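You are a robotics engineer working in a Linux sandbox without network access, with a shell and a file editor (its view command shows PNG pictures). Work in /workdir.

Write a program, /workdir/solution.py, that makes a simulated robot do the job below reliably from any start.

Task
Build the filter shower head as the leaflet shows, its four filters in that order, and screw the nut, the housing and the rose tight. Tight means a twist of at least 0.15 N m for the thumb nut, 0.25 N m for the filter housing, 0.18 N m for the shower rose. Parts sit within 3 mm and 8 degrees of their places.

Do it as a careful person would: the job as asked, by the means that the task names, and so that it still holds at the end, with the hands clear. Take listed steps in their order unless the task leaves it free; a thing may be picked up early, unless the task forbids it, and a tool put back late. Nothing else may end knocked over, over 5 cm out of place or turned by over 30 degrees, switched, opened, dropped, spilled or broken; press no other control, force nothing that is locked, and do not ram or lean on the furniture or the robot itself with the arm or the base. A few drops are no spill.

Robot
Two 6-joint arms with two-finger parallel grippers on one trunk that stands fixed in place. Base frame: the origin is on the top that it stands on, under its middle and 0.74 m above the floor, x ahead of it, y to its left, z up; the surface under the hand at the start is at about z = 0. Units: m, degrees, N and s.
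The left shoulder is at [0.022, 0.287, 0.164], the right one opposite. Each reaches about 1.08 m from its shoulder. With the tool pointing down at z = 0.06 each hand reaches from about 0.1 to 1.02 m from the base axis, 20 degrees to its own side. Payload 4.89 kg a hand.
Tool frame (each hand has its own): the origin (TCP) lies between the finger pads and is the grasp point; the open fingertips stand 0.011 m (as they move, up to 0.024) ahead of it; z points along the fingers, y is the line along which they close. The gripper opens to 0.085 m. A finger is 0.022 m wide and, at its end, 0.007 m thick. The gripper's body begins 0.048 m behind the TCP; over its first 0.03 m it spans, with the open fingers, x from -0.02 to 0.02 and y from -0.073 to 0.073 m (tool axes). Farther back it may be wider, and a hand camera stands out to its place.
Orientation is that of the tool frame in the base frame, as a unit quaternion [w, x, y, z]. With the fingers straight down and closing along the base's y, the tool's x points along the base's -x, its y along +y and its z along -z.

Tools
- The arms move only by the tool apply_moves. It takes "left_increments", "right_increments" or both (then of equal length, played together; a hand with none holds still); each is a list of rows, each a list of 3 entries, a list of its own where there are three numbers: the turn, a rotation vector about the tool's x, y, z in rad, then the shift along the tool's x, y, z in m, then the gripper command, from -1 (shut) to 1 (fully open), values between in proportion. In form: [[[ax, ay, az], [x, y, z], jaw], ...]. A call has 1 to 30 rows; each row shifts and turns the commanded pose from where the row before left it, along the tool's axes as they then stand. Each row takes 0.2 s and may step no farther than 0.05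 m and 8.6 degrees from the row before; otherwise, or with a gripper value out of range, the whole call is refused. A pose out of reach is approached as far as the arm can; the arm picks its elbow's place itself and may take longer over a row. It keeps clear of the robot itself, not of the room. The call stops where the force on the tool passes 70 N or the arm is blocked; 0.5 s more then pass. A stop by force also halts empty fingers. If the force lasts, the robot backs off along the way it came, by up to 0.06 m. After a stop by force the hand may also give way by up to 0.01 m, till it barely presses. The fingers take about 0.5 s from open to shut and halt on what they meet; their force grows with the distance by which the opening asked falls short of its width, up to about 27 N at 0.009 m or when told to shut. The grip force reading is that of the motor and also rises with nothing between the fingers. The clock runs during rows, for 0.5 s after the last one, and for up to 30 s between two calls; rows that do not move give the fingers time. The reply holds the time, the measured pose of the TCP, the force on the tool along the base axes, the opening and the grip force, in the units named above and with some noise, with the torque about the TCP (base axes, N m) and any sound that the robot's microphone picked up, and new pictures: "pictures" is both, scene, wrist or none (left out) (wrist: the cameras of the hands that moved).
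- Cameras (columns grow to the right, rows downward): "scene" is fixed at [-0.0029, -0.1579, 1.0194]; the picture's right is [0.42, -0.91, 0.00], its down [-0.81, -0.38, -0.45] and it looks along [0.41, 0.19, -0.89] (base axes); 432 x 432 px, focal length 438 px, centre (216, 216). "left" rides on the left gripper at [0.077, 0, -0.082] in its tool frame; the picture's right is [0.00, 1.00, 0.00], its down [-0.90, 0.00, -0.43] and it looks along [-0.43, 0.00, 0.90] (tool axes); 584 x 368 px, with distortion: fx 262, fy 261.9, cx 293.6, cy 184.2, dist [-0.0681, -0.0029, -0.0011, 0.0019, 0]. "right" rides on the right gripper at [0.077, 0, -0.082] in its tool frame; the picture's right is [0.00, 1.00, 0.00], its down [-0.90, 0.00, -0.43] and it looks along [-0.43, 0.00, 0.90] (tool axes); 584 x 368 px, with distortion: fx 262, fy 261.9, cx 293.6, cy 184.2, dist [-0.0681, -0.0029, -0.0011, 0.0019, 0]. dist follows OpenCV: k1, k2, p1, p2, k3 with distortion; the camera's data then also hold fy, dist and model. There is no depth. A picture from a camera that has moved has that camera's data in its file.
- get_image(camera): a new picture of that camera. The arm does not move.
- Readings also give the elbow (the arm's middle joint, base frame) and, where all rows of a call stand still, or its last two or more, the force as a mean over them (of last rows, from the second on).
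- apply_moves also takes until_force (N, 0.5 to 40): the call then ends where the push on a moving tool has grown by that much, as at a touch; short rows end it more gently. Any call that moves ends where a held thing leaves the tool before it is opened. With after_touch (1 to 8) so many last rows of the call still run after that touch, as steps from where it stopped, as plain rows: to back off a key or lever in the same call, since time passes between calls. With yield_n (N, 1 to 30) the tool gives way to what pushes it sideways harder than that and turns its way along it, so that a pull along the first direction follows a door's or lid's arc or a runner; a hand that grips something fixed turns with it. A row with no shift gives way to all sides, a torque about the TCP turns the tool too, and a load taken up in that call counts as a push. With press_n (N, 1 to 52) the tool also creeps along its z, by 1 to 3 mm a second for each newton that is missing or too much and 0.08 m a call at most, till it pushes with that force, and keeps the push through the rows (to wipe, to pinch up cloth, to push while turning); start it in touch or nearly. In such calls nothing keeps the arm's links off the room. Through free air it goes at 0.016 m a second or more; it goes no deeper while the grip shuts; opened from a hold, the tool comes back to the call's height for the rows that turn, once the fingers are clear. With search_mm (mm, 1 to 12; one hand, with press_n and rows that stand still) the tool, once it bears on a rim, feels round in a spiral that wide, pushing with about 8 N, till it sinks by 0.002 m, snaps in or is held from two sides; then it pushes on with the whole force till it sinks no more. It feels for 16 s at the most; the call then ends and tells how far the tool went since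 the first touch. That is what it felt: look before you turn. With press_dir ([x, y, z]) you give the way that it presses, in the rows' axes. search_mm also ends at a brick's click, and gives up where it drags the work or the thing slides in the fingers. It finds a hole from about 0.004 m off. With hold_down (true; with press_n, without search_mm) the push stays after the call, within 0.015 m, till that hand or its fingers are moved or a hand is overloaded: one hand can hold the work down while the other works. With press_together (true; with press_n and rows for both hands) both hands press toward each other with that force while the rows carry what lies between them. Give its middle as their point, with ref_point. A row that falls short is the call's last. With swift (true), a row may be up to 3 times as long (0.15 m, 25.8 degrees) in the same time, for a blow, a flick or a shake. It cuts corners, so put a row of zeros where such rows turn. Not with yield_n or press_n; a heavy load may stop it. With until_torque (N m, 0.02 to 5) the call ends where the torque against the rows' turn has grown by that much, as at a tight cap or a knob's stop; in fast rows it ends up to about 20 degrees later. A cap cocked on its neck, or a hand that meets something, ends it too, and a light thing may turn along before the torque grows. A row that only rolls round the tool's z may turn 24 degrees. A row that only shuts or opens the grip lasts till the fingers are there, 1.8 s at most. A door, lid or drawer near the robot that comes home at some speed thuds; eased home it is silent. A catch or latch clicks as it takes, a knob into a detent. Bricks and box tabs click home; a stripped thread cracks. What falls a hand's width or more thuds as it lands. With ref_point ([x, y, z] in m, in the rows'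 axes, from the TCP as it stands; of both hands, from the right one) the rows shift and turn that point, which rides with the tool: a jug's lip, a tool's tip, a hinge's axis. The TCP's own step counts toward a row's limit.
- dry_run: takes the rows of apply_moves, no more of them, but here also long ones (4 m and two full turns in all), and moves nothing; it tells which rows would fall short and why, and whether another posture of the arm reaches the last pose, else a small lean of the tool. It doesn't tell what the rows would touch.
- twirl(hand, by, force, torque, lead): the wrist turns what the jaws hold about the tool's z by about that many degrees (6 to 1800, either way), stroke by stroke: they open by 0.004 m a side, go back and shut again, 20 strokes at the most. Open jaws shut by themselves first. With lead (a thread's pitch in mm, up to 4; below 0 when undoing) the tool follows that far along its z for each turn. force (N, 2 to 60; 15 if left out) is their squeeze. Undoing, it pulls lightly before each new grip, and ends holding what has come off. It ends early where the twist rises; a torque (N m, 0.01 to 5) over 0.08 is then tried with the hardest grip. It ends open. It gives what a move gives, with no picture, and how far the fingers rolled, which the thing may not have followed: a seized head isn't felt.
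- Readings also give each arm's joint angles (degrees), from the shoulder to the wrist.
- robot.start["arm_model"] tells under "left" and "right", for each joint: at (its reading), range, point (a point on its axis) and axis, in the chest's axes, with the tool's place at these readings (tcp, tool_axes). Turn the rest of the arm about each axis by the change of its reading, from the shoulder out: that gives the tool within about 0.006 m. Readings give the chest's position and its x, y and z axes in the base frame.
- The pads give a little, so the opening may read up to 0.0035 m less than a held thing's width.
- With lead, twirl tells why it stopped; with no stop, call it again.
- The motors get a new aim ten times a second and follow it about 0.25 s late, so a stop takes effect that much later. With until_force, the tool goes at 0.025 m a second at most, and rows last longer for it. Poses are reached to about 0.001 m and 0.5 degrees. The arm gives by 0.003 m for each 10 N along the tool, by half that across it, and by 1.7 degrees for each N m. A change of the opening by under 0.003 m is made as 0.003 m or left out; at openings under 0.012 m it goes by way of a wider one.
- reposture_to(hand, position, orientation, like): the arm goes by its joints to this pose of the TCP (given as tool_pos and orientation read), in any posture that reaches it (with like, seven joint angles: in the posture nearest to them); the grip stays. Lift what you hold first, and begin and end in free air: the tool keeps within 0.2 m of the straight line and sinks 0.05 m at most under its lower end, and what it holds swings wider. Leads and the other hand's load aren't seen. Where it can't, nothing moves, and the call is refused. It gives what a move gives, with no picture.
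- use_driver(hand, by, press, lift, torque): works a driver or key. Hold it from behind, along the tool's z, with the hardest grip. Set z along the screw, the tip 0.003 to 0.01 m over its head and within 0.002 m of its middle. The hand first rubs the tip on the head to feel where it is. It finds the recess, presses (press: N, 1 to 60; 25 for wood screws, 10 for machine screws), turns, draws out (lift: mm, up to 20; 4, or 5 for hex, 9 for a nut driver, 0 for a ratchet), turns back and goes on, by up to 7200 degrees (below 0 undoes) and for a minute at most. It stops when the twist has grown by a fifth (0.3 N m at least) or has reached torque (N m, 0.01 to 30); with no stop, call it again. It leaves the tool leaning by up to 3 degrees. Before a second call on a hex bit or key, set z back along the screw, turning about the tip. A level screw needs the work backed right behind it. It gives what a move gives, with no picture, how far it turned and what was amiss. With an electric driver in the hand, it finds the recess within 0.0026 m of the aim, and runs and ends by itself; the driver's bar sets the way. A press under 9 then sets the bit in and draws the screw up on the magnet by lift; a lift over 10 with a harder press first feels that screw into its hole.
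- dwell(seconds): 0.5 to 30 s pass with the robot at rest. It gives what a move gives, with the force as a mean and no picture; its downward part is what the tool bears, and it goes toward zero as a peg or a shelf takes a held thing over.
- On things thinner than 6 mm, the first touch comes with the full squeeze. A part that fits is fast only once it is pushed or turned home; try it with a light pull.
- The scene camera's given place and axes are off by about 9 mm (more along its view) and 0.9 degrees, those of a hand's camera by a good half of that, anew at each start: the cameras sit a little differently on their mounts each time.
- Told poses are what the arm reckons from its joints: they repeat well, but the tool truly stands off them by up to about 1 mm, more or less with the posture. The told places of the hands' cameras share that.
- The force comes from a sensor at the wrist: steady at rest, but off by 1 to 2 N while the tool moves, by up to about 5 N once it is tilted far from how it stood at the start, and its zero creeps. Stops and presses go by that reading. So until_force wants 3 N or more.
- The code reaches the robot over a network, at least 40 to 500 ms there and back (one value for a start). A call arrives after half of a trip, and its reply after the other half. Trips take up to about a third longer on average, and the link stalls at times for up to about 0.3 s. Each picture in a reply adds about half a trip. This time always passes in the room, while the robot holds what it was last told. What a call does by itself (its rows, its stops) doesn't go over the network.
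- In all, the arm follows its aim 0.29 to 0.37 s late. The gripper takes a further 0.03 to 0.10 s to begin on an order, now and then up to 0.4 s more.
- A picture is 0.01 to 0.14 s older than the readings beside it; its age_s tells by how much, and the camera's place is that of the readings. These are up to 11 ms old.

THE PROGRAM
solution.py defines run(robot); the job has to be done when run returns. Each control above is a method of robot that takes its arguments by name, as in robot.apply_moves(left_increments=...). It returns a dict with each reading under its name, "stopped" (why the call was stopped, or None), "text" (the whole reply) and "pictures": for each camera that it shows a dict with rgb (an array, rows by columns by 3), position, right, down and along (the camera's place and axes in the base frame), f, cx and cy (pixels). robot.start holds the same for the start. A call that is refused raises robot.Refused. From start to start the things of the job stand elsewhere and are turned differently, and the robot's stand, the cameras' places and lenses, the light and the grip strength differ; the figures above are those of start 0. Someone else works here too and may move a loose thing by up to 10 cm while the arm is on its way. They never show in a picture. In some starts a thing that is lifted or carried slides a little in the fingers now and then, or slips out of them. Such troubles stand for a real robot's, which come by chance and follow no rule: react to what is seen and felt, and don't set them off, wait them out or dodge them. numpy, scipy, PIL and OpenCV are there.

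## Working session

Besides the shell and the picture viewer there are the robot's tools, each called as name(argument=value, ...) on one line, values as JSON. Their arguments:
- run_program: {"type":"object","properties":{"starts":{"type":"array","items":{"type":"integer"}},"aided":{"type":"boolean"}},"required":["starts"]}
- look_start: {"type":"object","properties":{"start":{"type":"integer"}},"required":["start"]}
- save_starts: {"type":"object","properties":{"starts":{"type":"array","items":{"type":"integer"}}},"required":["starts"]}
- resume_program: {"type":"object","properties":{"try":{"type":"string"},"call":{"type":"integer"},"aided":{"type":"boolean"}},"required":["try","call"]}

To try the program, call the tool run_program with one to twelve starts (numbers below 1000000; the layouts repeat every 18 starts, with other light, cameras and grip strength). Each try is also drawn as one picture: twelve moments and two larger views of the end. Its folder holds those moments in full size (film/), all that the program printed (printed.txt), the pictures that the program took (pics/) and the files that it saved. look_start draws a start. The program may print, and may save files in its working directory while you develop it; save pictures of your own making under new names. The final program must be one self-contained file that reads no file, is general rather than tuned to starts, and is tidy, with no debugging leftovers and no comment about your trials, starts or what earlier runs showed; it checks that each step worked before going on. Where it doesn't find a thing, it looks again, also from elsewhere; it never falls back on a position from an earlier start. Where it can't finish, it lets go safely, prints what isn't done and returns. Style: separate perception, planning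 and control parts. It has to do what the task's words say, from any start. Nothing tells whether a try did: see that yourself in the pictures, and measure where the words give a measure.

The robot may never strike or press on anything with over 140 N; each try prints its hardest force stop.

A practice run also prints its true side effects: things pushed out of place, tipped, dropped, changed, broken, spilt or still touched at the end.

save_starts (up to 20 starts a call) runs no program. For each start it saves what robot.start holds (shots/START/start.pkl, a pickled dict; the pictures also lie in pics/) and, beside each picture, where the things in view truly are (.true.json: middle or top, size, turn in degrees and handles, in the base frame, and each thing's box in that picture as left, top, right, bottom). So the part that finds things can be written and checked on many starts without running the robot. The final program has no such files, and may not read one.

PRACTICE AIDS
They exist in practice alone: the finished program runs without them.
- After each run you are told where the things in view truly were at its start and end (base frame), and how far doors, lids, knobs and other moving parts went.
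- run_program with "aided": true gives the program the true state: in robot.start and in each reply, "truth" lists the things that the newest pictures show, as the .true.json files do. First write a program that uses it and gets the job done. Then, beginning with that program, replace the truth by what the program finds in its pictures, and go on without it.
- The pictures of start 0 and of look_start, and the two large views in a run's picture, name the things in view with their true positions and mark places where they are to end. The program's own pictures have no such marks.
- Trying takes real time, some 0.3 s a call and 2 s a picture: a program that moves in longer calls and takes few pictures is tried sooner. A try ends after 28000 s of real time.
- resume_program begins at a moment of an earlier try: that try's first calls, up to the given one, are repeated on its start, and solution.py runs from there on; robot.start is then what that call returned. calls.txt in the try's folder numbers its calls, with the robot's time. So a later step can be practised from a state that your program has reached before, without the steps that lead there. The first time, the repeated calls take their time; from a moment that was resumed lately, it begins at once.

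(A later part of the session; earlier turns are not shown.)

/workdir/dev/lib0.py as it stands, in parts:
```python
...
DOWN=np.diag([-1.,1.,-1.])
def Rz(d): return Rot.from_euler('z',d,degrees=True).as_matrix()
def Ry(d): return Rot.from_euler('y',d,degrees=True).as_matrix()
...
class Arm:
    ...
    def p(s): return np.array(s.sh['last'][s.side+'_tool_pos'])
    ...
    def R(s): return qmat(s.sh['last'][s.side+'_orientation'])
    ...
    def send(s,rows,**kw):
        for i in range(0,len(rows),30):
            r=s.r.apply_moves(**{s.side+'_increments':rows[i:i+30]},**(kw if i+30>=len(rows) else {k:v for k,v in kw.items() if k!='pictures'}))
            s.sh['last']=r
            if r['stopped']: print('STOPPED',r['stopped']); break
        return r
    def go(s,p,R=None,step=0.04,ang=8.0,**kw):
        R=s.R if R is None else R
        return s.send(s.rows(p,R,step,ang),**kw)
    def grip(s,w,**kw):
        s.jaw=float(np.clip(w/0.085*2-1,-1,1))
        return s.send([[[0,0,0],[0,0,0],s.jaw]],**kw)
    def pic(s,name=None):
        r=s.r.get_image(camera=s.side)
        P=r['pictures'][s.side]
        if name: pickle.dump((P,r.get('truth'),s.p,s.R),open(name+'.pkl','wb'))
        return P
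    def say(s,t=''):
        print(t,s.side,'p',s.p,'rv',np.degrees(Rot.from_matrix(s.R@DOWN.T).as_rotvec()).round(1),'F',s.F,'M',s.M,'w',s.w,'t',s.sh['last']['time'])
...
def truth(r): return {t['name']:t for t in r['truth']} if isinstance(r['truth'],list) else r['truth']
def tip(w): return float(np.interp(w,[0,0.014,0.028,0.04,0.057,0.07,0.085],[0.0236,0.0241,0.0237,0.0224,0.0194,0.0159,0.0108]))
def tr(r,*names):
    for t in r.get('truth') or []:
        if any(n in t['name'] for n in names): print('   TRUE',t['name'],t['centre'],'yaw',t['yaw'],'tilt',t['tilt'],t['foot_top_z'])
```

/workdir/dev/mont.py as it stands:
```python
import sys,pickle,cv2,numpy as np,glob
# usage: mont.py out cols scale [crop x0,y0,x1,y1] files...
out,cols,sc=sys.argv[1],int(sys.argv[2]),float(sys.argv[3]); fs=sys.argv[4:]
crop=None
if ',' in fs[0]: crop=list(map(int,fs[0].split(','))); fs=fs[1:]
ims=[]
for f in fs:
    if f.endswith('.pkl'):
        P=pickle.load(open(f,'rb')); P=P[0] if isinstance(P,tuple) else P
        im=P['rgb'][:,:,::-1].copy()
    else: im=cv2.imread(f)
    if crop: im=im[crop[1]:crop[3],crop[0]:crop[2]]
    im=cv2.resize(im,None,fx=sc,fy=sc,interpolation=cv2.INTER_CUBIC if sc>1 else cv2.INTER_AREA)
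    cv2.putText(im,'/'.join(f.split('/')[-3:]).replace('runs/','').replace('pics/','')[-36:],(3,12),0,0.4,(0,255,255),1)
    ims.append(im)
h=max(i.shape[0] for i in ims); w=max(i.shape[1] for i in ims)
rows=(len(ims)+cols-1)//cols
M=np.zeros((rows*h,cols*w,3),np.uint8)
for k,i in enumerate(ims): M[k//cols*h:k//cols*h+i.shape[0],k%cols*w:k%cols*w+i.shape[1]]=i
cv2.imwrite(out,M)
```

run_program(starts=[3,5], aided=true)

```text
start 3: the program ran to its end; ended at 42 s after 30 calls; force stops 0; side effects: shower seal is still touched; picture: runs/008_start3/film.png
truly, at the start (base frame, m): sealing ring middle [0.295, 0.08, 0.023], turned -90.0 degrees; strainer middle [0.479, -0.092, 0.016], turned 161.0 degrees; fleece filter middle [0.446, 0.242, 0.02], turned 155.0 degrees; zinc filter middle [0.491, 0.076, 0.02], turned 71.0 degrees; carbon filter middle [0.354, 0.231, 0.02], turned -169.0 degrees; ceramic filter middle [0.381, 0.167, 0.02], turned -60.0 degrees; washer middle [0.295, -0.275, 0.023], turned -90.0 degrees; thumb nut middle [0.344, -0.355, 0.018], turned 94.0 degrees; filter housing middle [0.402, -0.192, 0.039], turned -153.0 degrees; shower rose middle [0.428, -0.418, 0.023], turned -66.0 degrees; shower head leaflet middle [0.632, -0.054, 0.133], turned -89.0 degrees; shower parts board middle [0.375, -0.06, 0.012], turned -90.0 degrees; filter base middle [0.325, -0.06, 0.088], turned -90.0 degrees
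truly, at the end (base frame, m): sealing ring middle [0.295, 0.08, 0.025], turned -95.0 degrees; strainer middle [0.479, -0.092, 0.016], turned 161.0 degrees; fleece filter middle [0.446, 0.242, 0.02], turned 155.0 degrees; zinc filter middle [0.491, 0.076, 0.02], turned 71.0 degrees; carbon filter middle [0.354, 0.231, 0.02], turned -169.0 degrees; ceramic filter middle [0.381, 0.167, 0.02], turned -60.0 degrees; washer middle [0.295, -0.275, 0.023], turned -90.0 degrees; thumb nut middle [0.344, -0.355, 0.018], turned 94.0 degrees; filter housing middle [0.396, -0.205, 0.039], turned -114.0 degrees; shower rose middle [0.428, -0.418, 0.023], turned -66.0 degrees; filter base middle [0.325, -0.06, 0.088], turned -90.0 degrees; shower parts board middle [0.375, -0.06, 0.012], turned -90.0 degrees; shower head leaflet middle [0.632, -0.054, 0.133], turned -89.0 degrees
 left p [0.2953 0.0797 0.0331] rv [0. 0. 0.] F [0.2 0.3 0.4] M [-0.08  0.03  0.02] w 0.0663 t 7.3
w 0.0555 0.0567 3.6 [0.3, 0.4, 0.4]
   dwell 0.0567 3.7 [0.1, 0.3, 0.5]
0.9 left p [0.2949 0.08   0.0533] rv [-0.1 -0.1  0. ] F [ 0.5  0.7 -0.7] M [-0.1   0.07  0.  ] w 0.0556 t 13.0
   TRUE sealing ring [0.294, 0.08, 0.034] yaw -90.0 tilt 1 [0.031, 0.037]
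 left p [0.2955 0.0797 0.0338] rv [0.2 0.  0. ] F [0.4 0.7 0.2] M [-0.09  0.04  0.04] w 0.0663 t 19.8
w 0.0545 0.0567 6.4 [0.4, 0.4, 0.2]
   dwell 0.0567 6.4 [0.3, 0.8, 0.1]
STOPPED stopped in row 3 (left hand): the held thing left the tool; the commanded pose is now the measured one
1.8 left p [0.2956 0.08   0.0422] rv [0.2 0.  0. ] F [ 0.1  0.7 -0.6] M [-0.11  0.02  0.  ] w 0.0551 t 26.1
   TRUE sealing ring [0.294, 0.08, 0.024] yaw -90.0 tilt 0 [0.022, 0.026]
 left p [0.2945 0.08   0.0335] rv [0.2 0.  0. ] F [0.2 0.6 0.2] M [-0.1   0.03  0.02] w 0.0663 t 28.2
w 0.0535 0.0567 8.5 [0.3, 0.5, 0.6]
   dwell 0.0567 8.9 [0.1, 0.6, 0.4]
STOPPED stopped in row 1 (left hand): the held thing left the tool; the commanded pose is now the measured one
0.0 left p [0.2942 0.0802 0.0532] rv [-0.2  0.   0. ] F [ 0.3  0.9 -0.7] M [-0.14  0.04 -0.01] w 0.0536 t 33.8
   TRUE sealing ring [0.295, 0.08, 0.023] yaw -93.0 tilt 0 [0.021, 0.025]
 left p [0.2945 0.0798 0.0334] rv [-0.2  0.1  0. ] F [-0.2  0.7  0. ] M [-0.1  -0.03  0.03] w 0.0663 t 36.0
w 0.052 0.0567 13.4 [-0.5, 0.5, -0.2]
   dwell 0.0567 13.5 [-0.4, 0.7, -0.2]
STOPPED stopped in row 4 (left hand): the held thing left the tool; the commanded pose is now the measured one
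0.9 left p [0.2951 0.0799 0.0427] rv [-0.2  0.1  0. ] F [-0.3  0.4 -0.8] M [-0.07 -0.04  0.  ] w 0.0528 t 41.8
   TRUE sealing ring [0.295, 0.08, 0.025] yaw -95.0 tilt 0 [0.023, 0.028]

start 5: the program ran to its end; ended at 30 s after 18 calls; force stops 0; side effects: shower seal is still touched; picture: runs/008_start5/film.png
truly, at the start (base frame, m): sealing ring middle [0.295, 0.08, 0.023], turned -90.0 degrees; strainer middle [0.384, 0.063, 0.016], turned -63.0 degrees; fleece filter middle [0.432, 0.226, 0.02], turned -122.0 degrees; zinc filter middle [0.493, 0.026, 0.02], turned 162.0 degrees; carbon filter middle [0.364, 0.217, 0.02], turned -114.0 degrees; ceramic filter middle [0.498, 0.194, 0.02], turned -84.0 degrees; washer middle [0.295, -0.275, 0.023], turned -90.0 degrees; thumb nut middle [0.318, -0.329, 0.018], turned 49.0 degrees; filter housing middle [0.434, -0.255, 0.039], turned -37.0 degrees; shower rose middle [0.435, -0.336, 0.033], turned 171.0 degrees; shower head leaflet middle [0.651, -0.073, 0.133], turned -89.0 degrees; shower parts board middle [0.375, -0.06, 0.012], turned -90.0 degrees; filter base middle [0.325, -0.06, 0.088], turned -90.0 degrees
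truly, at the end (base frame, m): sealing ring middle [0.295, 0.08, 0.028], turned -90.0 degrees; strainer middle [0.384, 0.063, 0.016], turned -63.0 degrees; fleece filter middle [0.432, 0.226, 0.02], turned -122.0 degrees; zinc filter middle [0.493, 0.026, 0.02], turned 162.0 degrees; carbon filter middle [0.364, 0.217, 0.02], turned -114.0 degrees; ceramic filter middle [0.498, 0.194, 0.02], turned -84.0 degrees; washer middle [0.295, -0.275, 0.023], turned -90.0 degrees; thumb nut middle [0.318, -0.329, 0.018], turned 49.0 degrees; filter housing middle [0.427, -0.266, 0.039], turned -120.0 degrees; shower rose middle [0.435, -0.336, 0.033], turned 171.0 degrees; filter base middle [0.325, -0.06, 0.088], turned -90.0 degrees; shower parts board middle [0.375, -0.06, 0.012], turned -90.0 degrees; shower head leaflet middle [0.651, -0.073, 0.133], turned -89.0 degrees
 left p [0.2949 0.0799 0.0334] rv [ 0.1 -0.1  0. ] F [0.2 0.  0.3] M [0.   0.04 0.02] w 0.0664 t 7.9
w 0.0555 0.0568 4.3 [0.2, 0.1, 0.7]
   dwell 0.0568 3.7 [0.2, 0.2, 0.6]
0.3 left p [0.2949 0.0796 0.0537] rv [ 0.1 -0.2  0. ] F [ 0.  -0.1 -0.2] M [ 0.02  0.   -0.02] w 0.0557 t 14.5
   TRUE sealing ring [0.295, 0.08, 0.038] yaw -90.0 tilt 0 [0.036, 0.04]
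 left p [0.2953 0.0799 0.0339] rv [ 0.  -0.1  0. ] F [-0.2 -0.1  0.3] M [ 0.04 -0.03  0.02] w 0.0664 t 22.6
w 0.0545 0.0568 5.7 [0.1, 0.1, 0.4]
   dwell 0.0568 5.3 [0.0, 0.0, 0.3]
STOPPED stopped in row 4 (left hand): the held thing left the tool; the commanded pose is now the measured one
0.4 left p [0.2954 0.0797 0.0443] rv [ 0.  -0.1  0. ] F [-0.1  0.1 -0.5] M [-0.01  0.   -0.01] w 0.0549 t 29.4
   TRUE sealing ring [0.295, 0.08, 0.028] yaw -90.0 tilt 4 [0.024, 0.033]
```

```bash
cd /workdir; cat > dev/e5.py <<'EOF'
def run(robot):
    sh={'last':robot.start}
    L=Arm(robot,'left',sh); A=Arm(robot,'right',sh)
    T=truth(robot.start)
    C={k:np.array(v['centre']) for k,v in T.items()}
    c=C['sealing ring']
    L.go([c[0],c[1]+0.03,0.25],DOWN)
    L.go([c[0],c[1],0.1],DOWN)
    for w,z,st in ((0.0562,0.0135,0.001),(0.0555,0.0135,0.001),(0.0558,0.0135,0.012)):
        L.grip(0.066)
        L.go([c[0],c[1],z+0.0195],DOWN,step=0.01); L.say()
        r=L.grip(w); print('w',w,r['left_opening'],r['left_gripper_force'],r['left_force'])
        z0=L.p[2]
        for i in range(4 if st<0.01 else 1):
            r=L.send([[[0,0,0],[0,0,-st],L.jaw]]*(3 if st<0.01 else 1),pictures='wrist'); print('  up',round(L.p[2]-z0,4),L.w,r['left_gripper_force'],L.F,r['stopped']); tr(r,'ring')
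        t=truth(r)['sealing ring']
        if st>0.01: break
        L.go([c[0],c[1],z+0.0195],DOWN,step=0.005); L.grip(0.066); L.go(L.p+[0,0,0.02])
    for k,w in enumerate((0.052,0.048,0.044,0.038,0.03)):
        r=L.grip(w); print('w',w,r['left_opening'],r['left_gripper_force']); 
        r=L.send([[[0,0,0],[0,0,-0.002],L.jaw]]); print('   ',r['left_opening'],r['left_gripper_force']); L.pic(f'r{k}')
        tr(robot.get_image(camera='left'),'ring')
EOF
cat dev/lib0.py dev/e5.py > solution.py
```

```text
(no output)
```

run_program(starts=[5], aided=true)

```text
start 5: the program ran to its end; ended at 61 s after 46 calls; force stops 0; side effects: none; picture: runs/009_start5/film.png
truly, at the start (base frame, m): sealing ring middle [0.295, 0.08, 0.023], turned -90.0 degrees; strainer middle [0.384, 0.063, 0.016], turned -63.0 degrees; fleece filter middle [0.432, 0.226, 0.02], turned -122.0 degrees; zinc filter middle [0.493, 0.026, 0.02], turned 162.0 degrees; carbon filter middle [0.364, 0.217, 0.02], turned -114.0 degrees; ceramic filter middle [0.498, 0.194, 0.02], turned -84.0 degrees; washer middle [0.295, -0.275, 0.023], turned -90.0 degrees; thumb nut middle [0.318, -0.329, 0.018], turned 49.0 degrees; filter housing middle [0.434, -0.255, 0.039], turned -37.0 degrees; shower rose middle [0.435, -0.336, 0.033], turned 171.0 degrees; shower head leaflet middle [0.651, -0.073, 0.133], turned -89.0 degrees; shower parts board middle [0.375, -0.06, 0.012], turned -90.0 degrees; filter base middle [0.325, -0.06, 0.088], turned -90.0 degrees
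truly, at the end (base frame, m): sealing ring middle [0.292, 0.092, 0.022], turned -86.0 degrees; strainer middle [0.384, 0.063, 0.016], turned -63.0 degrees; fleece filter middle [0.432, 0.226, 0.02], turned -122.0 degrees; zinc filter middle [0.493, 0.026, 0.02], turned 162.0 degrees; carbon filter middle [0.364, 0.217, 0.02], turned -114.0 degrees; ceramic filter middle [0.498, 0.194, 0.02], turned -84.0 degrees; washer middle [0.295, -0.275, 0.023], turned -90.0 degrees; thumb nut middle [0.318, -0.329, 0.018], turned 49.0 degrees; filter housing middle [0.427, -0.266, 0.039], turned -120.0 degrees; shower rose middle [0.435, -0.336, 0.033], turned 171.0 degrees; filter base middle [0.325, -0.06, 0.088], turned -90.0 degrees; shower parts board middle [0.375, -0.06, 0.012], turned -90.0 degrees; shower head leaflet middle [0.651, -0.073, 0.133], turned -89.0 degrees
 left p [0.2952 0.0803 0.0331] rv [ 0.2 -0.1  0. ] F [0.1 0.  0.3] M [0.01 0.03 0.02] w 0.0664 t 7.9
w 0.0562 0.0568 1.7 [0.0, 0.0, 0.2]
  up 0.0027 0.0563 0.1 [0.1 0.1 0.1] None
   TRUE sealing ring [0.295, 0.08, 0.026] yaw -90.0 tilt 3 [0.022, 0.029]
  up 0.0056 0.0563 0.3 [-0.2  0.4 -0.7] None
   TRUE sealing ring [0.295, 0.08, 0.028] yaw -90.0 tilt 3 [0.025, 0.032]
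  up 0.0089 0.0563 0.5 [-0.4 -0.4 -0.6] None
   TRUE sealing ring [0.295, 0.081, 0.031] yaw -90.0 tilt 3 [0.028, 0.035]
  up 0.0119 0.0563 0.6 [-0.1  0.2 -0.6] None
   TRUE sealing ring [0.295, 0.08, 0.035] yaw -90.0 tilt 3 [0.031, 0.038]
 left p [0.2951 0.08   0.0329] rv [ 0.1 -0.1  0.1] F [0.2 0.2 0.3] M [-0.03  0.03  0.01] w 0.0655 t 23.2
w 0.0555 0.0568 2.9 [0.2, 0.2, 0.9]
  up 0.0029 0.0563 1.3 [-0.2  0.  -0.1] None
   TRUE sealing ring [0.295, 0.08, 0.024] yaw -90.0 tilt 1 [0.021, 0.027]
  up 0.006 0.0563 1.1 [-0.2  0.3 -0.5] None
   TRUE sealing ring [0.295, 0.08, 0.024] yaw -90.0 tilt 1 [0.022, 0.027]
  up 0.0086 0.0568 2.3 [-0.3 -0.2 -1.1] None
   TRUE sealing ring [0.295, 0.08, 0.024] yaw -90.0 tilt 1 [0.021, 0.027]
STOPPED stopped in row 3 (left hand): the held thing left the tool; the commanded pose is now the measured one
  up 0.0115 0.0557 0.1 [-0.5  0.  -0.7] stopped in row 3 (left hand): the held thing left the tool; the commanded pose is now the measured one
   TRUE sealing ring [0.295, 0.08, 0.023] yaw -90.0 tilt 0 [0.021, 0.025]
 left p [0.2954 0.0794 0.0328] rv [0.1 0.  0.1] F [-0.1  0.4  0.2] M [-0.06  0.    0.02] w 0.0661 t 38.6
w 0.0558 0.0563 1.9 [1.1, 3.5, 0.3]
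  up 0.011 0.056 0.0 [-0.3  0.3 -0.6] None
   TRUE sealing ring [0.295, 0.085, 0.023] yaw -92.0 tilt 11 [0.016, 0.031]
w 0.052 0.0521 0.0
    0.0521 0.0
   TRUE sealing ring [0.295, 0.087, 0.023] yaw -94.0 tilt 17 [0.011, 0.034]
w 0.048 0.0479 0.0
    0.0479 0.1
   TRUE sealing ring [0.295, 0.087, 0.023] yaw -94.0 tilt 17 [0.011, 0.034]
w 0.044 0.044 0.1
    0.044 0.0
   TRUE sealing ring [0.295, 0.087, 0.023] yaw -94.0 tilt 17 [0.011, 0.034]
w 0.038 0.0381 0.1
    0.0381 0.1
   TRUE sealing ring [0.294, 0.091, 0.022] yaw -91.0 tilt 17 [0.011, 0.034]
w 0.03 0.03 0.3
    0.03 0.2
   TRUE sealing ring [0.292, 0.092, 0.022] yaw -86.0 tilt 17 [0.011, 0.034]
```

```bash
cd /workdir; R=$(ls -d runs/* | tail -1); cat $R/printed.txt; python3 dev/mont.py v/a.png 3 2.5 200,160,400,300 $R/r?.pkl
```

```text
 left p [0.2952 0.0803 0.0331] rv [ 0.2 -0.1  0. ] F [0.1 0.  0.3] M [0.01 0.03 0.02] w 0.0664 t 7.9
w 0.0562 0.0568 1.7 [0.0, 0.0, 0.2]
  up 0.0027 0.0563 0.1 [0.1 0.1 0.1] None
   TRUE sealing ring [0.295, 0.08, 0.026] yaw -90.0 tilt 3 [0.022, 0.029]
  up 0.0056 0.0563 0.3 [-0.2  0.4 -0.7] None
   TRUE sealing ring [0.295, 0.08, 0.028] yaw -90.0 tilt 3 [0.025, 0.032]
  up 0.0089 0.0563 0.5 [-0.4 -0.4 -0.6] None
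   TRUE sealing ring [0.295, 0.081, 0.031] yaw -90.0 tilt 3 [0.028, 0.035]
  up 0.0119 0.0563 0.6 [-0.1  0.2 -0.6] None
   TRUE sealing ring [0.295, 0.08, 0.035] yaw -90.0 tilt 3 [0.031, 0.038]
 left p [0.2951 0.08   0.0329] rv [ 0.1 -0.1  0.1] F [0.2 0.2 0.3] M [-0.03  0.03  0.01] w 0.0655 t 23.2
w 0.0555 0.0568 2.9 [0.2, 0.2, 0.9]
  up 0.0029 0.0563 1.3 [-0.2  0.  -0.1] None
   TRUE sealing ring [0.295, 0.08, 0.024] yaw -90.0 tilt 1 [0.021, 0.027]
  up 0.006 0.0563 1.1 [-0.2  0.3 -0.5] None
   TRUE sealing ring [0.295, 0.08, 0.024] yaw -90.0 tilt 1 [0.022, 0.027]
  up 0.0086 0.0568 2.3 [-0.3 -0.2 -1.1] None
   TRUE sealing ring [0.295, 0.08, 0.024] yaw -90.0 tilt 1 [0.021, 0.027]
STOPPED stopped in row 3 (left hand): the held thing left the tool; the commanded pose is now the measured one
  up 0.0115 0.0557 0.1 [-0.5  0.  -0.7] stopped in row 3 (left hand): the held thing left the tool; the commanded pose is now the measured one
   TRUE sealing ring [0.295, 0.08, 0.023] yaw -90.0 tilt 0 [0.021, 0.025]
 left p [0.2954 0.0794 0.0328] rv [0.1 0.  0.1] F [-0.1  0.4  0.2] M [-0.06  0.    0.02] w 0.0661 t 38.6
w 0.0558 0.0563 1.9 [1.1, 3.5, 0.3]
  up 0.011 0.056 0.0 [-0.3  0.3 -0.6] None
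   TRUE sealing ring [0.295, 0.085, 0.023] yaw -92.0 tilt 11 [0.016, 0.031]
w 0.052 0.0521 0.0
    0.0521 0.0
   TRUE sealing ring [0.295, 0.087, 0.023] yaw -94.0 tilt 17 [0.011, 0.034]
w 0.048 0.0479 0.0
    0.0479 0.1
   TRUE sealing ring [0.295, 0.087, 0.023] yaw -94.0 tilt 17 [0.011, 0.034]
w 0.044 0.044 0.1
    0.044 0.0
   TRUE sealing ring [0.295, 0.087, 0.023] yaw -94.0 tilt 17 [0.011, 0.034]
w 0.038 0.0381 0.1
    0.0381 0.1
   TRUE sealing ring [0.294, 0.091, 0.022] yaw -91.0 tilt 17 [0.011, 0.034]
w 0.03 0.03 0.3
    0.03 0.2
   TRUE sealing ring [0.292, 0.092, 0.022] yaw -86.0 tilt 17 [0.011, 0.034]
```

View /workdir/v/a.png

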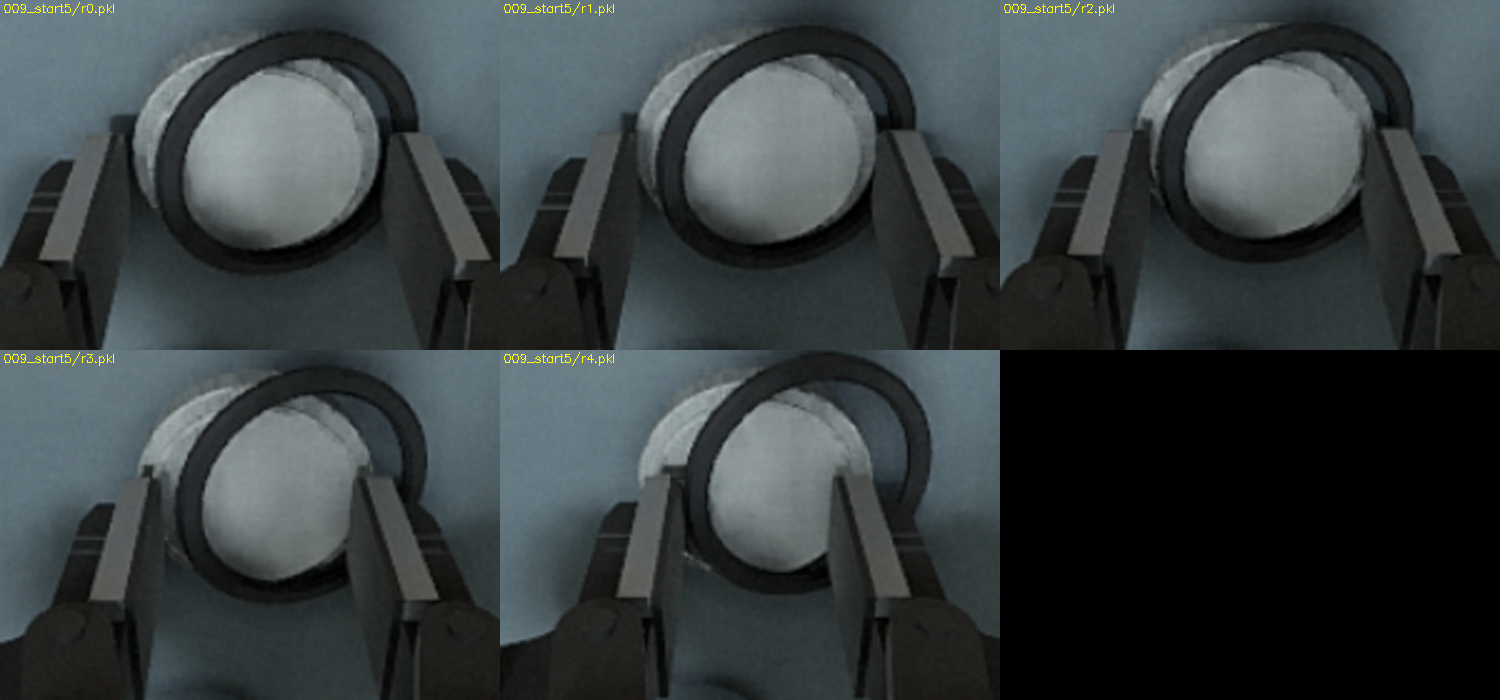

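```bash
cd /workdir; cat > dev/e5.py <<'EOF'
def run(robot):
    sh={'last':robot.start}
    L=Arm(robot,'left',sh); A=Arm(robot,'right',sh)
    T=truth(robot.start)
    C={k:np.array(v['centre']) for k,v in T.items()}
    c=C['sealing ring']
    L.go([c[0],c[1]+0.03,0.25],DOWN)
    L.go([c[0],c[1],0.1],DOWN)
    w,z,st=0.0562,0.0135,0.001
    L.grip(0.066)
    L.go([c[0],c[1],z+0.0195],DOWN,step=0.01); L.say()
    r=L.grip(w); print('w',w,r['left_opening'],r['left_gripper_force'],r['left_force'])
    r=L.send([[[0,0,0],[0,0,-0.001],L.jaw]]*18,pictures='wrist'); tr(r,'ring')
    r=L.go([0.30,0.145,L.p[2]],DOWN,step=0.01,pictures='wrist'); tr(r,'ring'); L.say()
    r=L.go([0.30,0.145,0.036],DOWN,step=0.01,pictures='wrist'); tr(r,'ring'); L.say(); L.pic('r9')
    for k,w in enumerate((0.053,0.050,0.046,0.042,0.036)):
        r=L.grip(w); print('w',w,r['left_opening'],r['left_gripper_force']); 
        L.pic(f'r{k}')
        tr(robot.get_image(camera='left'),'ring')
        r=L.send([[[0,0,0],[0,0,-0.002],L.jaw],[[0,0,0],[0,0,0.002],L.jaw]],pictures='wrist'); print('   ',r['left_opening'],r['left_gripper_force']); tr(r,'ring')
EOF
cat dev/lib0.py dev/e5.py > solution.py
```

```text
(no output)
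```

run_program(starts=[5], aided=true)

```text
start 5: the program ran to its end; ended at 39 s after 29 calls; force stops 0; side effects: shower seal is still touched; picture: runs/010_start5/film.png
truly, at the start (base frame, m): sealing ring middle [0.295, 0.08, 0.023], turned -90.0 degrees; strainer middle [0.384, 0.063, 0.016], turned -63.0 degrees; fleece filter middle [0.432, 0.226, 0.02], turned -122.0 degrees; zinc filter middle [0.493, 0.026, 0.02], turned 162.0 degrees; carbon filter middle [0.364, 0.217, 0.02], turned -114.0 degrees; ceramic filter middle [0.498, 0.194, 0.02], turned -84.0 degrees; washer middle [0.295, -0.275, 0.023], turned -90.0 degrees; thumb nut middle [0.318, -0.329, 0.018], turned 49.0 degrees; filter housing middle [0.434, -0.255, 0.039], turned -37.0 degrees; shower rose middle [0.435, -0.336, 0.033], turned 171.0 degrees; shower head leaflet middle [0.651, -0.073, 0.133], turned -89.0 degrees; shower parts board middle [0.375, -0.06, 0.012], turned -90.0 degrees; filter base middle [0.325, -0.06, 0.088], turned -90.0 degrees
truly, at the end (base frame, m): sealing ring middle [0.3, 0.145, 0.014], turned -90.0 degrees; strainer middle [0.384, 0.063, 0.016], turned -63.0 degrees; fleece filter middle [0.432, 0.226, 0.02], turned -122.0 degrees; zinc filter middle [0.493, 0.026, 0.02], turned 162.0 degrees; carbon filter middle [0.364, 0.217, 0.02], turned -114.0 degrees; ceramic filter middle [0.498, 0.194, 0.02], turned -84.0 degrees; washer middle [0.295, -0.275, 0.023], turned -90.0 degrees; thumb nut middle [0.318, -0.329, 0.018], turned 49.0 degrees; filter housing middle [0.427, -0.267, 0.039], turned -120.0 degrees; shower rose middle [0.435, -0.336, 0.033], turned 171.0 degrees; filter base middle [0.325, -0.06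, 0.088], turned -90.0 degrees; shower parts board middle [0.375, -0.06, 0.012], turned -90.0 degrees; shower head leaflet middle [0.651, -0.073, 0.133], turned -89.0 degrees
 left p [0.2952 0.0798 0.0321] rv [ 0.1 -0.1  0. ] F [ 0.  -0.2  0.3] M [0.03 0.01 0.02] w 0.0664 t 7.9
w 0.0562 0.0568 1.6 [0.0, -0.1, 0.3]
   TRUE sealing ring [0.295, 0.08, 0.039] yaw -90.0 tilt 1 [0.037, 0.041]
   TRUE sealing ring [0.299, 0.146, 0.039] yaw -90.0 tilt 1 [0.036, 0.041]
 left p [0.299  0.1459 0.0504] rv [ 0.  -0.2  0. ] F [ 0.3 -0.4 -0.1] M [0.08 0.05 0.  ] w 0.0563 t 16.4
   TRUE sealing ring [0.3, 0.145, 0.024] yaw -90.0 tilt 1 [0.022, 0.027]
 left p [0.3007 0.145  0.036 ] rv [0.  0.3 0. ] F [-0.2  0.4 -0.1] M [-0.04 -0.02  0.  ] w 0.0563 t 18.0
w 0.053 0.0515 0.5
   TRUE sealing ring [0.3, 0.145, 0.014] yaw -90.0 tilt 0 [0.012, 0.016]
    0.0515 0.0
   TRUE sealing ring [0.3, 0.145, 0.014] yaw -90.0 tilt 0 [0.012, 0.016]
w 0.05 0.0484 0.3
   TRUE sealing ring [0.3, 0.145, 0.014] yaw -90.0 tilt 0 [0.012, 0.016]
    0.0484 0.2
   TRUE sealing ring [0.3, 0.145, 0.014] yaw -90.0 tilt 0 [0.012, 0.016]
w 0.046 0.0448 0.4
   TRUE sealing ring [0.3, 0.145, 0.014] yaw -90.0 tilt 0 [0.012, 0.016]
    0.0448 0.9
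   TRUE sealing ring [0.3, 0.145, 0.014] yaw -90.0 tilt 0 [0.012, 0.016]
w 0.042 0.0417 2.6
   TRUE sealing ring [0.3, 0.145, 0.014] yaw -90.0 tilt 0 [0.012, 0.016]
    0.0417 2.4
   TRUE sealing ring [0.3, 0.145, 0.014] yaw -90.0 tilt 0 [0.012, 0.016]
w 0.036 0.0353 2.7
   TRUE sealing ring [0.3, 0.145, 0.014] yaw -90.0 tilt 0 [0.012, 0.016]
    0.0353 2.7
   TRUE sealing ring [0.3, 0.145, 0.014] yaw -90.0 tilt 0 [0.012, 0.016]
```

```bash
cd /workdir; R=$(ls -d runs/* | tail -1); python3 dev/mont.py v/a.png 3 2.5 200,160,400,300 $R/r9.pkl $R/r[0-4].pkl
```

```text
(no output)
```

View /workdir/v/a.png

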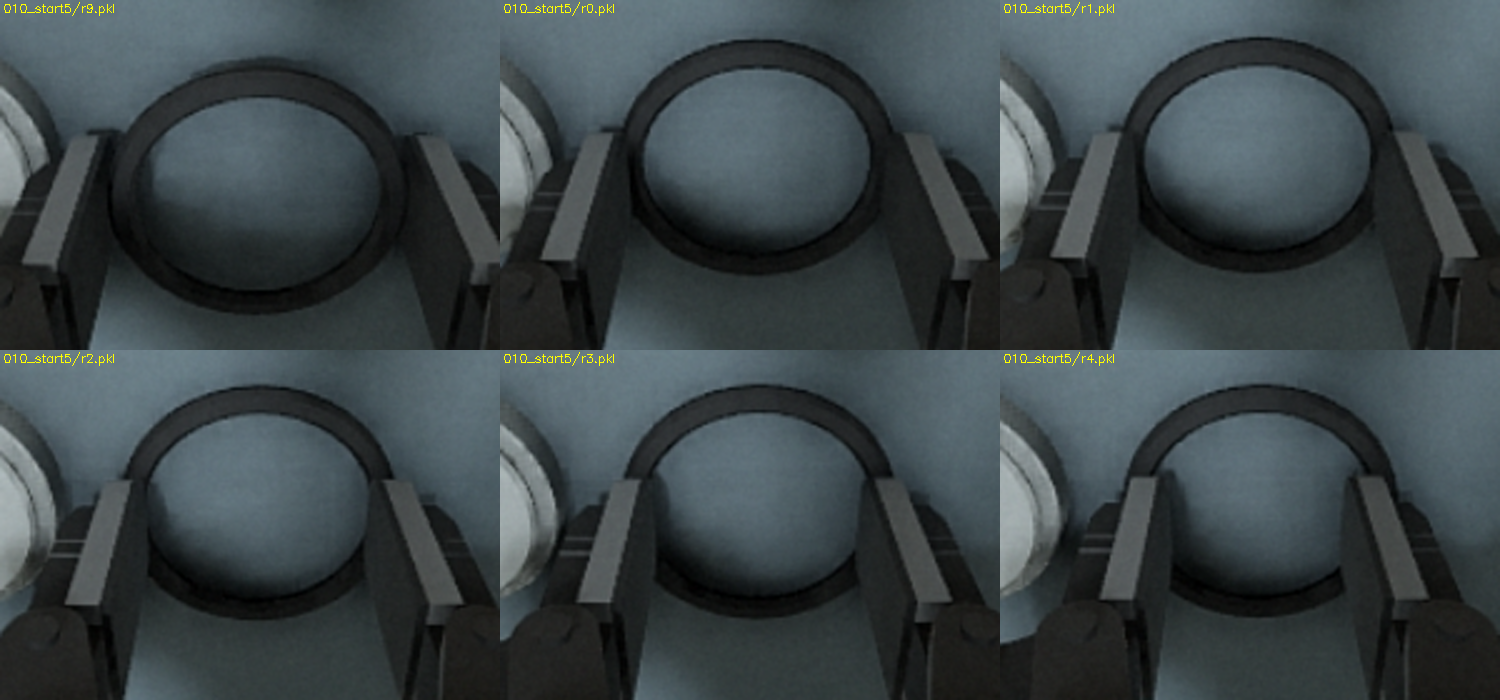

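```bash
cd /workdir; cat > dev/e6.py <<'EOF'
def run(robot):
    sh={'last':robot.start}
    L=Arm(robot,'left',sh)
    cp=L.p; cR=L.R
    def go(p,R,tag,n0=0,step=0.04):
        nonlocal cp,cR
        rows=L.rows(p,R,step,8,p0=cp,R0=cR)+[[[0,0,0],[0,0,0],1]]*n0
        L.send(rows); cp=np.array(p); cR=R
        print(tag,'err mm',((L.p-cp)*1000).round(1),'deg',np.degrees(Rot.from_matrix(L.R@cR.T).as_rotvec()).round(2))
    rng=np.random.default_rng(0)
    c=np.array([0.33,0.05,0.25])
    for i in range(6): go(c+rng.uniform(-.04,.04,3),DOWN,'long')
    for i in range(4): go(c+rng.uniform(-.04,.04,3),DOWN,'long+still',3)
    for d in (0.001,0.0015,0.002,0.004):
        for i in range(4):
            v=rng.normal(size=3); go(cp+d*v/np.linalg.norm(v),DOWN,f'step {d}')
    for i in range(5): go(cp+[0,0,-0.01],DOWN,'slow down',0,0.001)
    for i in range(3): go(cp,Rz(10*i+10)@DOWN,'roll')
    go(cp,Ry(30)@DOWN,'tilt')
    for i in range(4): go(cp+[0,0,0.003],Ry(30)@DOWN,'tilt up')
EOF
cat dev/lib0.py dev/e6.py > solution.py
```

```text
(no output)
```

run_program(starts=[5])

```text
start 5: the program ran to its end; ended at 64 s after 39 calls; force stops 0; side effects: none; picture: runs/011_start5/film.png
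truly, at the start (base frame, m): sealing ring middle [0.295, 0.08, 0.023], turned -90.0 degrees; strainer middle [0.384, 0.063, 0.016], turned -63.0 degrees; fleece filter middle [0.432, 0.226, 0.02], turned -122.0 degrees; zinc filter middle [0.493, 0.026, 0.02], turned 162.0 degrees; carbon filter middle [0.364, 0.217, 0.02], turned -114.0 degrees; ceramic filter middle [0.498, 0.194, 0.02], turned -84.0 degrees; washer middle [0.295, -0.275, 0.023], turned -90.0 degrees; thumb nut middle [0.318, -0.329, 0.018], turned 49.0 degrees; filter housing middle [0.434, -0.255, 0.039], turned -37.0 degrees; shower rose middle [0.435, -0.336, 0.033], turned 171.0 degrees; shower head leaflet middle [0.651, -0.073, 0.133], turned -89.0 degrees; shower parts board middle [0.375, -0.06, 0.012], turned -90.0 degrees; filter base middle [0.325, -0.06, 0.088], turned -90.0 degrees
truly, at the end (base frame, m): sealing ring middle [0.295, 0.08, 0.023], turned -90.0 degrees; strainer middle [0.384, 0.063, 0.016], turned -63.0 degrees; fleece filter middle [0.432, 0.226, 0.02], turned -122.0 degrees; zinc filter middle [0.493, 0.026, 0.02], turned 162.0 degrees; carbon filter middle [0.364, 0.217, 0.02], turned -114.0 degrees; ceramic filter middle [0.498, 0.194, 0.02], turned -84.0 degrees; washer middle [0.295, -0.275, 0.023], turned -90.0 degrees; thumb nut middle [0.318, -0.329, 0.018], turned 49.0 degrees; filter housing middle [0.434, -0.255, 0.039], turned -37.0 degrees; shower rose middle [0.435, -0.336, 0.033], turned 171.0 degrees; filter base middle [0.325, -0.06, 0.088], turned -90.0 degrees; shower parts board middle [0.375, -0.06, 0.012], turned -90.0 degrees; shower head leaflet middle [0.651, -0.073, 0.133], turned -89.0 degrees
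long err mm [-0.8  0.   0.3] deg [ 0.   -0.11  0.  ]
long err mm [-0.3  0.2  0.2] deg [-0.23 -0.23  0.  ]
long err mm [ 0.4 -0.1 -0.2] deg [0.   0.11 0.  ]
long err mm [ 0.1 -0.1 -0.4] deg [0.   0.11 0.  ]
long err mm [-0.3  0.3  0.1] deg [ 0.   -0.11  0.  ]
long err mm [-0.6 -0.1  0.2] deg [-0.23 -0.11  0.  ]
long+still err mm [-0.2 -0.4 -0.3] deg [0. 0. 0.]
long+still err mm [-0.1 -0.   0.6] deg [0. 0. 0.]
long+still err mm [-0.2  0.1 -0.4] deg [0. 0. 0.]
long+still err mm [-0.1  0.4  0.2] deg [0. 0. 0.]
step 0.001 err mm [ 0.2 -0.4  0.4] deg [0. 0. 0.]
step 0.001 err mm [-0.2  0.4 -0.4] deg [0. 0. 0.]
step 0.001 err mm [ 0.1 -0.5  0. ] deg [ 0.   -0.11  0.  ]
step 0.001 err mm [-0.5 -0.  -0.6] deg [0. 0. 0.]
step 0.0015 err mm [-0.4 -0.2  0.1] deg [0. 0. 0.]
step 0.0015 err mm [ 0.2 -0.3 -0.1] deg [0. 0. 0.]
step 0.0015 err mm [-0.2  0.3 -0.5] deg [-0.11  0.    0.  ]
step 0.0015 err mm [-0.2 -0.1 -0.1] deg [0. 0. 0.]
step 0.002 err mm [-0.1  0.2 -0.1] deg [ 0.   -0.11  0.  ]
step 0.002 err mm [-0.4  0.3 -0.1] deg [ 0.   -0.11  0.  ]
step 0.002 err mm [-0.2  0.4  0.3] deg [0. 0. 0.]
step 0.002 err mm [ 0.  -0.   0.2] deg [ 0.   -0.11  0.  ]
step 0.004 err mm [-0.7  0.2 -0.3] deg [-0.11  0.    0.  ]
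step 0.004 err mm [ 0.   0.5 -0.5] deg [ 0.   -0.11  0.  ]
step 0.004 err mm [ 0.   0.4 -0.1] deg [0. 0. 0.]
step 0.004 err mm [ 0.2 -0.  -0.4] deg [ 0.   -0.11  0.  ]
slow down err mm [ 0.3 -0.   0.5] deg [0. 0. 0.]
slow down err mm [ 0.2 -0.   0.1] deg [ 0.   -0.11  0.  ]
slow down err mm [-0.4  0.3  0.6] deg [0. 0. 0.]
slow down err mm [ 0.1 -0.1  0.4] deg [0. 0. 0.]
slow down err mm [-0.  -0.   0.7] deg [0. 0. 0.]
roll err mm [-0.  -0.   0.6] deg [ 0.    0.   -0.13]
roll err mm [-0.  -0.1  0.6] deg [0.   0.   0.04]
roll err mm [-0.  -0.1  0.5] deg [0.   0.   0.27]
tilt err mm [0.2 0.3 0.8] deg [-0.11  0.02  0.03]
tilt up err mm [0.3 0.2 0.6] deg [-0.11  0.02  0.03]
tilt up err mm [0.3 0.2 0.7] deg [-0.11  0.02  0.03]
tilt up err mm [-0.   0.1  0.6] deg [-0.11  0.02  0.03]
tilt up err mm [0.2 0.1 0.7] deg [-0.11  0.02  0.03]
```

```bash
cd /workdir; R=$(ls -d runs/* | tail -1); head -14 $R/printed.txt
```

```text
long err mm [-0.8  0.   0.3] deg [ 0.   -0.11  0.  ]
long err mm [-0.3  0.2  0.2] deg [-0.23 -0.23  0.  ]
long err mm [ 0.4 -0.1 -0.2] deg [0.   0.11 0.  ]
long err mm [ 0.1 -0.1 -0.4] deg [0.   0.11 0.  ]
long err mm [-0.3  0.3  0.1] deg [ 0.   -0.11  0.  ]
long err mm [-0.6 -0.1  0.2] deg [-0.23 -0.11  0.  ]
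long+still err mm [-0.2 -0.4 -0.3] deg [0. 0. 0.]
long+still err mm [-0.1 -0.   0.6] deg [0. 0. 0.]
long+still err mm [-0.2  0.1 -0.4] deg [0. 0. 0.]
long+still err mm [-0.1  0.4  0.2] deg [0. 0. 0.]
step 0.001 err mm [ 0.2 -0.4  0.4] deg [0. 0. 0.]
step 0.001 err mm [-0.2  0.4 -0.4] deg [0. 0. 0.]
step 0.001 err mm [ 0.1 -0.5  0. ] deg [ 0.   -0.11  0.  ]
step 0.001 err mm [-0.5 -0.  -0.6] deg [0. 0. 0.]
```

```bash
cd /workdir; cat > dev/lib1.py <<'EOF'
class Arm(Arm):
    def __init__(s,*a):
        super().__init__(*a); s.cp=s.p; s.cR=s.R
        s.jaw=float(np.clip(s.w/0.085*2-1,-1,1))
    def sync(s): s.cp=s.p; s.cR=s.R
    def go(s,p,R=None,step=0.04,ang=8.0,**kw):
        R=s.cR if R is None else R
        r=s.send(s.rows(p,R,step,ang,s.cp,s.cR),**kw)
        s.cp=np.array(p,float); s.cR=R
        if r['stopped']:
            if 'measured one' in r['stopped']: s.sync()
            else: s.cp=s.p
        elif np.linalg.norm(s.p-s.cp)>0.004: print('SHORT',s.p-s.cp,r['text'][-300:]); s.sync()
        return r
    def fine(s,p,tol=0.0003):
        s.go(p,step=0.01)
        for i in range(4):
            e=np.array(p)-s.p
            if np.linalg.norm(e[:2])<tol: break
            t=s.cp+e*[1,1,0]; s.send(s.rows(s.cp+[0,0,0.002],s.cR,1,8,s.cp,s.cR)+s.rows(t,s.cR,1,8,s.cp+[0,0,0.002],s.cR)); s.cp=t
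    def T(s,*n):
        r=s.r.get_image(camera=s.side); tr(r,*n); return truth(r)
    @property
    def gf(s): return s.sh['last'][s.side+'_gripper_force']
    def say(s,t=''):
        print(t,s.side[0],'p',s.p,'F',s.F,'M',s.M,'w',s.w,'gf',s.gf,'t',s.sh['last']['time'],s.sh['last'].get('sound',''))
    def send(s,rows,**kw):
        for i in range(0,len(rows),30):
            r=s.r.apply_moves(**{s.side+'_increments':rows[i:i+30]},**(kw if i+30>=len(rows) else {k:v for k,v in kw.items() if k!='pictures'}))
            s.sh['last']=r
            ex=[k for k in r if k not in KNOWN and not k.startswith(('left','right','chest'))]
            if ex: print('  EXTRA',{k:r[k] for k in ex})
            if r['stopped']: print('  STOP',r['stopped'][:110]); break
        return r
KNOWN=('stopped','text','time','pictures','truth')
def tail(r): return ' | '.join(l for l in r['text'].split('\n') if not l.startswith(('left_','right_','chest','time','left joints','right joints')))
EOF
cat > dev/e7.py <<'EOF'
def run(robot):
    sh={'last':robot.start}
    L=Arm(robot,'left',sh); A=Arm(robot,'right',sh)
    T=truth(robot.start)
    C={k:np.array(v['centre']) for k,v in T.items()}
    B=C['filter base']
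    A.go([0.45,-0.4,0.3],DOWN)
    c=C['sealing ring']
    R=Ry(30)@DOWN
    hold=np.array([-0.003,0,tip(0.0568)-0.006])
    L.go([c[0]+0.02,c[1]+0.02,0.25],R); L.grip(0.066)
    p=c-R@hold
    L.go(p+[0,0,0.02]); L.fine(p); L.grip(0.0562); L.say('ring')
    L.go(p+[0,0,0.012],step=0.001); L.T('ring')
    L.go(p+[0,0,0.155],step=0.015); L.T('ring')
    top=np.array([B[0],B[1],0.178])-R@hold
    L.go(top,step=0.015); L.T('ring'); L.pic('ringtop')
    top[2]-=0.178-0.09
    L.go(top,step=0.01); L.fine(top); L.T('ring'); L.pic('ringlow'); L.say()
    L.go(top-[0,0,0.009],step=0.001); L.T('ring'); L.say()
    L.grip(0.066); L.T('ring'); L.pic('ringon')
    L.go(top+[0,0,0.1],step=0.02); L.T('ring')
    zs=0.082
    for n,h in (('strainer',0.008),('fleece filter',0.016),('zinc filter',0.016),('carbon filter',0.016),('ceramic filter',0.016)):
        c=C[n]
        L.go([c[0],c[1],0.22],DOWN); L.grip(0.052)
        under=0.0015 if h<0.01 else 0.005
        z=0.012+under+tip(0.04)
        L.go([c[0],c[1],z+0.03]); L.go([c[0],c[1],z],step=0.01); L.grip(0.034); L.say(n)
        d=z-0.012
        L.go([c[0],c[1],0.17+d]); L.go([B[0],B[1],0.17+d]); L.fine([B[0],B[1],0.168+d]); L.T(n); L.pic(n.split()[0])
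        L.go([B[0],B[1],0.15+d],step=0.002,until_force=3); L.say()
        L.go([B[0],B[1],max(0.164-0.045,zs+d-0.004)],step=0.005,until_force=3); L.say()
        L.grip(0.052); L.go([B[0],B[1],0.22]); t=L.T(n); zs=t[n]['foot_top_z'][1]
    L.go([0.4,0.3,0.3])
EOF
cat dev/lib0.py dev/lib1.py dev/e7.py > solution.py
```

```text
(no output)
```

run_program(starts=[5], aided=true)

```text
start 5: the program ran to its end; ended at 198 s after 127 calls; force stops 0; side effects: none; picture: runs/012_start5/film.png
truly, at the start (base frame, m): sealing ring middle [0.295, 0.08, 0.023], turned -90.0 degrees; strainer middle [0.384, 0.063, 0.016], turned -63.0 degrees; fleece filter middle [0.432, 0.226, 0.02], turned -122.0 degrees; zinc filter middle [0.493, 0.026, 0.02], turned 162.0 degrees; carbon filter middle [0.364, 0.217, 0.02], turned -114.0 degrees; ceramic filter middle [0.498, 0.194, 0.02], turned -84.0 degrees; washer middle [0.295, -0.275, 0.023], turned -90.0 degrees; thumb nut middle [0.318, -0.329, 0.018], turned 49.0 degrees; filter housing middle [0.434, -0.255, 0.039], turned -37.0 degrees; shower rose middle [0.435, -0.336, 0.033], turned 171.0 degrees; shower head leaflet middle [0.651, -0.073, 0.133], turned -89.0 degrees; shower parts board middle [0.375, -0.06, 0.012], turned -90.0 degrees; filter base middle [0.325, -0.06, 0.088], turned -90.0 degrees
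truly, at the end (base frame, m): sealing ring middle [0.325, -0.061, 0.07], turned -90.0 degrees; strainer middle [0.325, -0.059, 0.084], turned -63.0 degrees; fleece filter middle [0.325, -0.061, 0.096], turned -123.0 degrees; zinc filter middle [0.325, -0.061, 0.112], turned 163.0 degrees; carbon filter middle [0.325, -0.06, 0.128], turned -111.0 degrees; ceramic filter middle [0.325, -0.06, 0.144], turned -84.0 degrees; washer middle [0.295, -0.275, 0.023], turned -90.0 degrees; thumb nut middle [0.318, -0.329, 0.018], turned 49.0 degrees; filter housing middle [0.426, -0.267, 0.039], turned -119.0 degrees; shower rose middle [0.435, -0.336, 0.033], turned 171.0 degrees; shower head leaflet middle [0.651, -0.073, 0.133], turned -89.0 degrees; filter base middle [0.325, -0.06, 0.088], turned -90.0 degrees
0.168, 0.184]
 l p [ 0.3249 -0.0609  0.1765] F [0.2 0.6 0.3] M [0.   0.05 0.02] w 0.04 gf 25.1 t 98.7 
 l p [ 0.325  -0.061   0.1177] F [ 0.2 -0.1 -0.1] M [0.02 0.03 0.02] w 0.04 gf 25.4 t 102.1 
   TRUE fleece filter [0.325, -0.061, 0.096] yaw -123.0 tilt 0 [0.088, 0.104]
zinc filter l p [0.4928 0.0253 0.0376] F [ 0.  -0.1  0.5] M [ 0.02 -0.03  0.  ] w 0.0389 gf 19.8 t 114.2 
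   TRUE zinc filter [0.325, -0.059, 0.176] yaw 163.0 tilt 0 [0.168, 0.184]
 l p [ 0.3245 -0.0609  0.1758] F [-0.5  0.8  0. ] M [-0.03 -0.05  0.03] w 0.0389 gf 19.2 t 128.8 
  EXTRA {'stopped in row 11 (left hand)': "the force on the tool changed by as much as was asked; the commanded pose now lies on the row's line, as far along as the tool got"}
  STOP stopped in row 11 (left hand): the force on the tool changed by as much as was asked; the commanded pose now l
 l p [ 0.3247 -0.0608  0.1297] F [-0.5  0.3  0.4] M [ 0.02 -0.05  0.02] w 0.0389 gf 18.7 t 132.2 
   TRUE zinc filter [0.325, -0.061, 0.112] yaw 163.0 tilt 0 [0.104, 0.12]
carbon filter l p [0.3635 0.2169 0.0394] F [0. 0. 0.] M [0.   0.03 0.02] w 0.0395 gf 25.5 t 144.3 
   TRUE carbon filter [0.325, -0.06, 0.176] yaw -111.0 tilt 0 [0.167, 0.184]
 l p [ 0.3248 -0.0603  0.1769] F [ 0.2 -0.2  0.4] M [0.03 0.02 0.02] w 0.0395 gf 19.7 t 159.9 
  EXTRA {'stopped in row 7 (left hand)': "the force on the tool changed by as much as was asked; the commanded pose now lies on the row's line, as far along as the tool got"}
  STOP stopped in row 7 (left hand): the force on the tool changed by as much as was asked; the commanded pose now li
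 l p [ 0.325  -0.0604  0.1473] F [0.3 0.1 1.4] M [0.01 0.   0.02] w 0.0392 gf 19.9 t 162.4 
   TRUE carbon filter [0.325, -0.06, 0.128] yaw -111.0 tilt 0 [0.12, 0.136]
ceramic filter l p [0.4976 0.1947 0.039 ] F [-0.2 -0.5  0.5] M [ 0.06 -0.02  0.01] w 0.0395 gf 24.5 t 174.4 
   TRUE ceramic filter [0.325, -0.06, 0.176] yaw -84.0 tilt 0 [0.168, 0.184]
 l p [ 0.325  -0.0599  0.1774] F [-0.3 -0.1  0. ] M [ 0.03 -0.03  0.01] w 0.0395 gf 25.4 t 189.7 
  EXTRA {'stopped in row 4 (left hand)': "the force on the tool changed by as much as was asked; the commanded pose now lies on the row's line, as far along as the tool got"}
  STOP stopped in row 4 (left hand): the force on the tool changed by as much as was asked; the commanded pose now li
 l p [ 0.3251 -0.0599  0.1627] F [ 0.3 -0.1  0.7] M [0.06 0.01 0.  ] w 0.0395 gf 24.7 t 191.6 
   TRUE ceramic filter [0.325, -0.06, 0.144] yaw -84.0 tilt 0 [0.136, 0.152]
```

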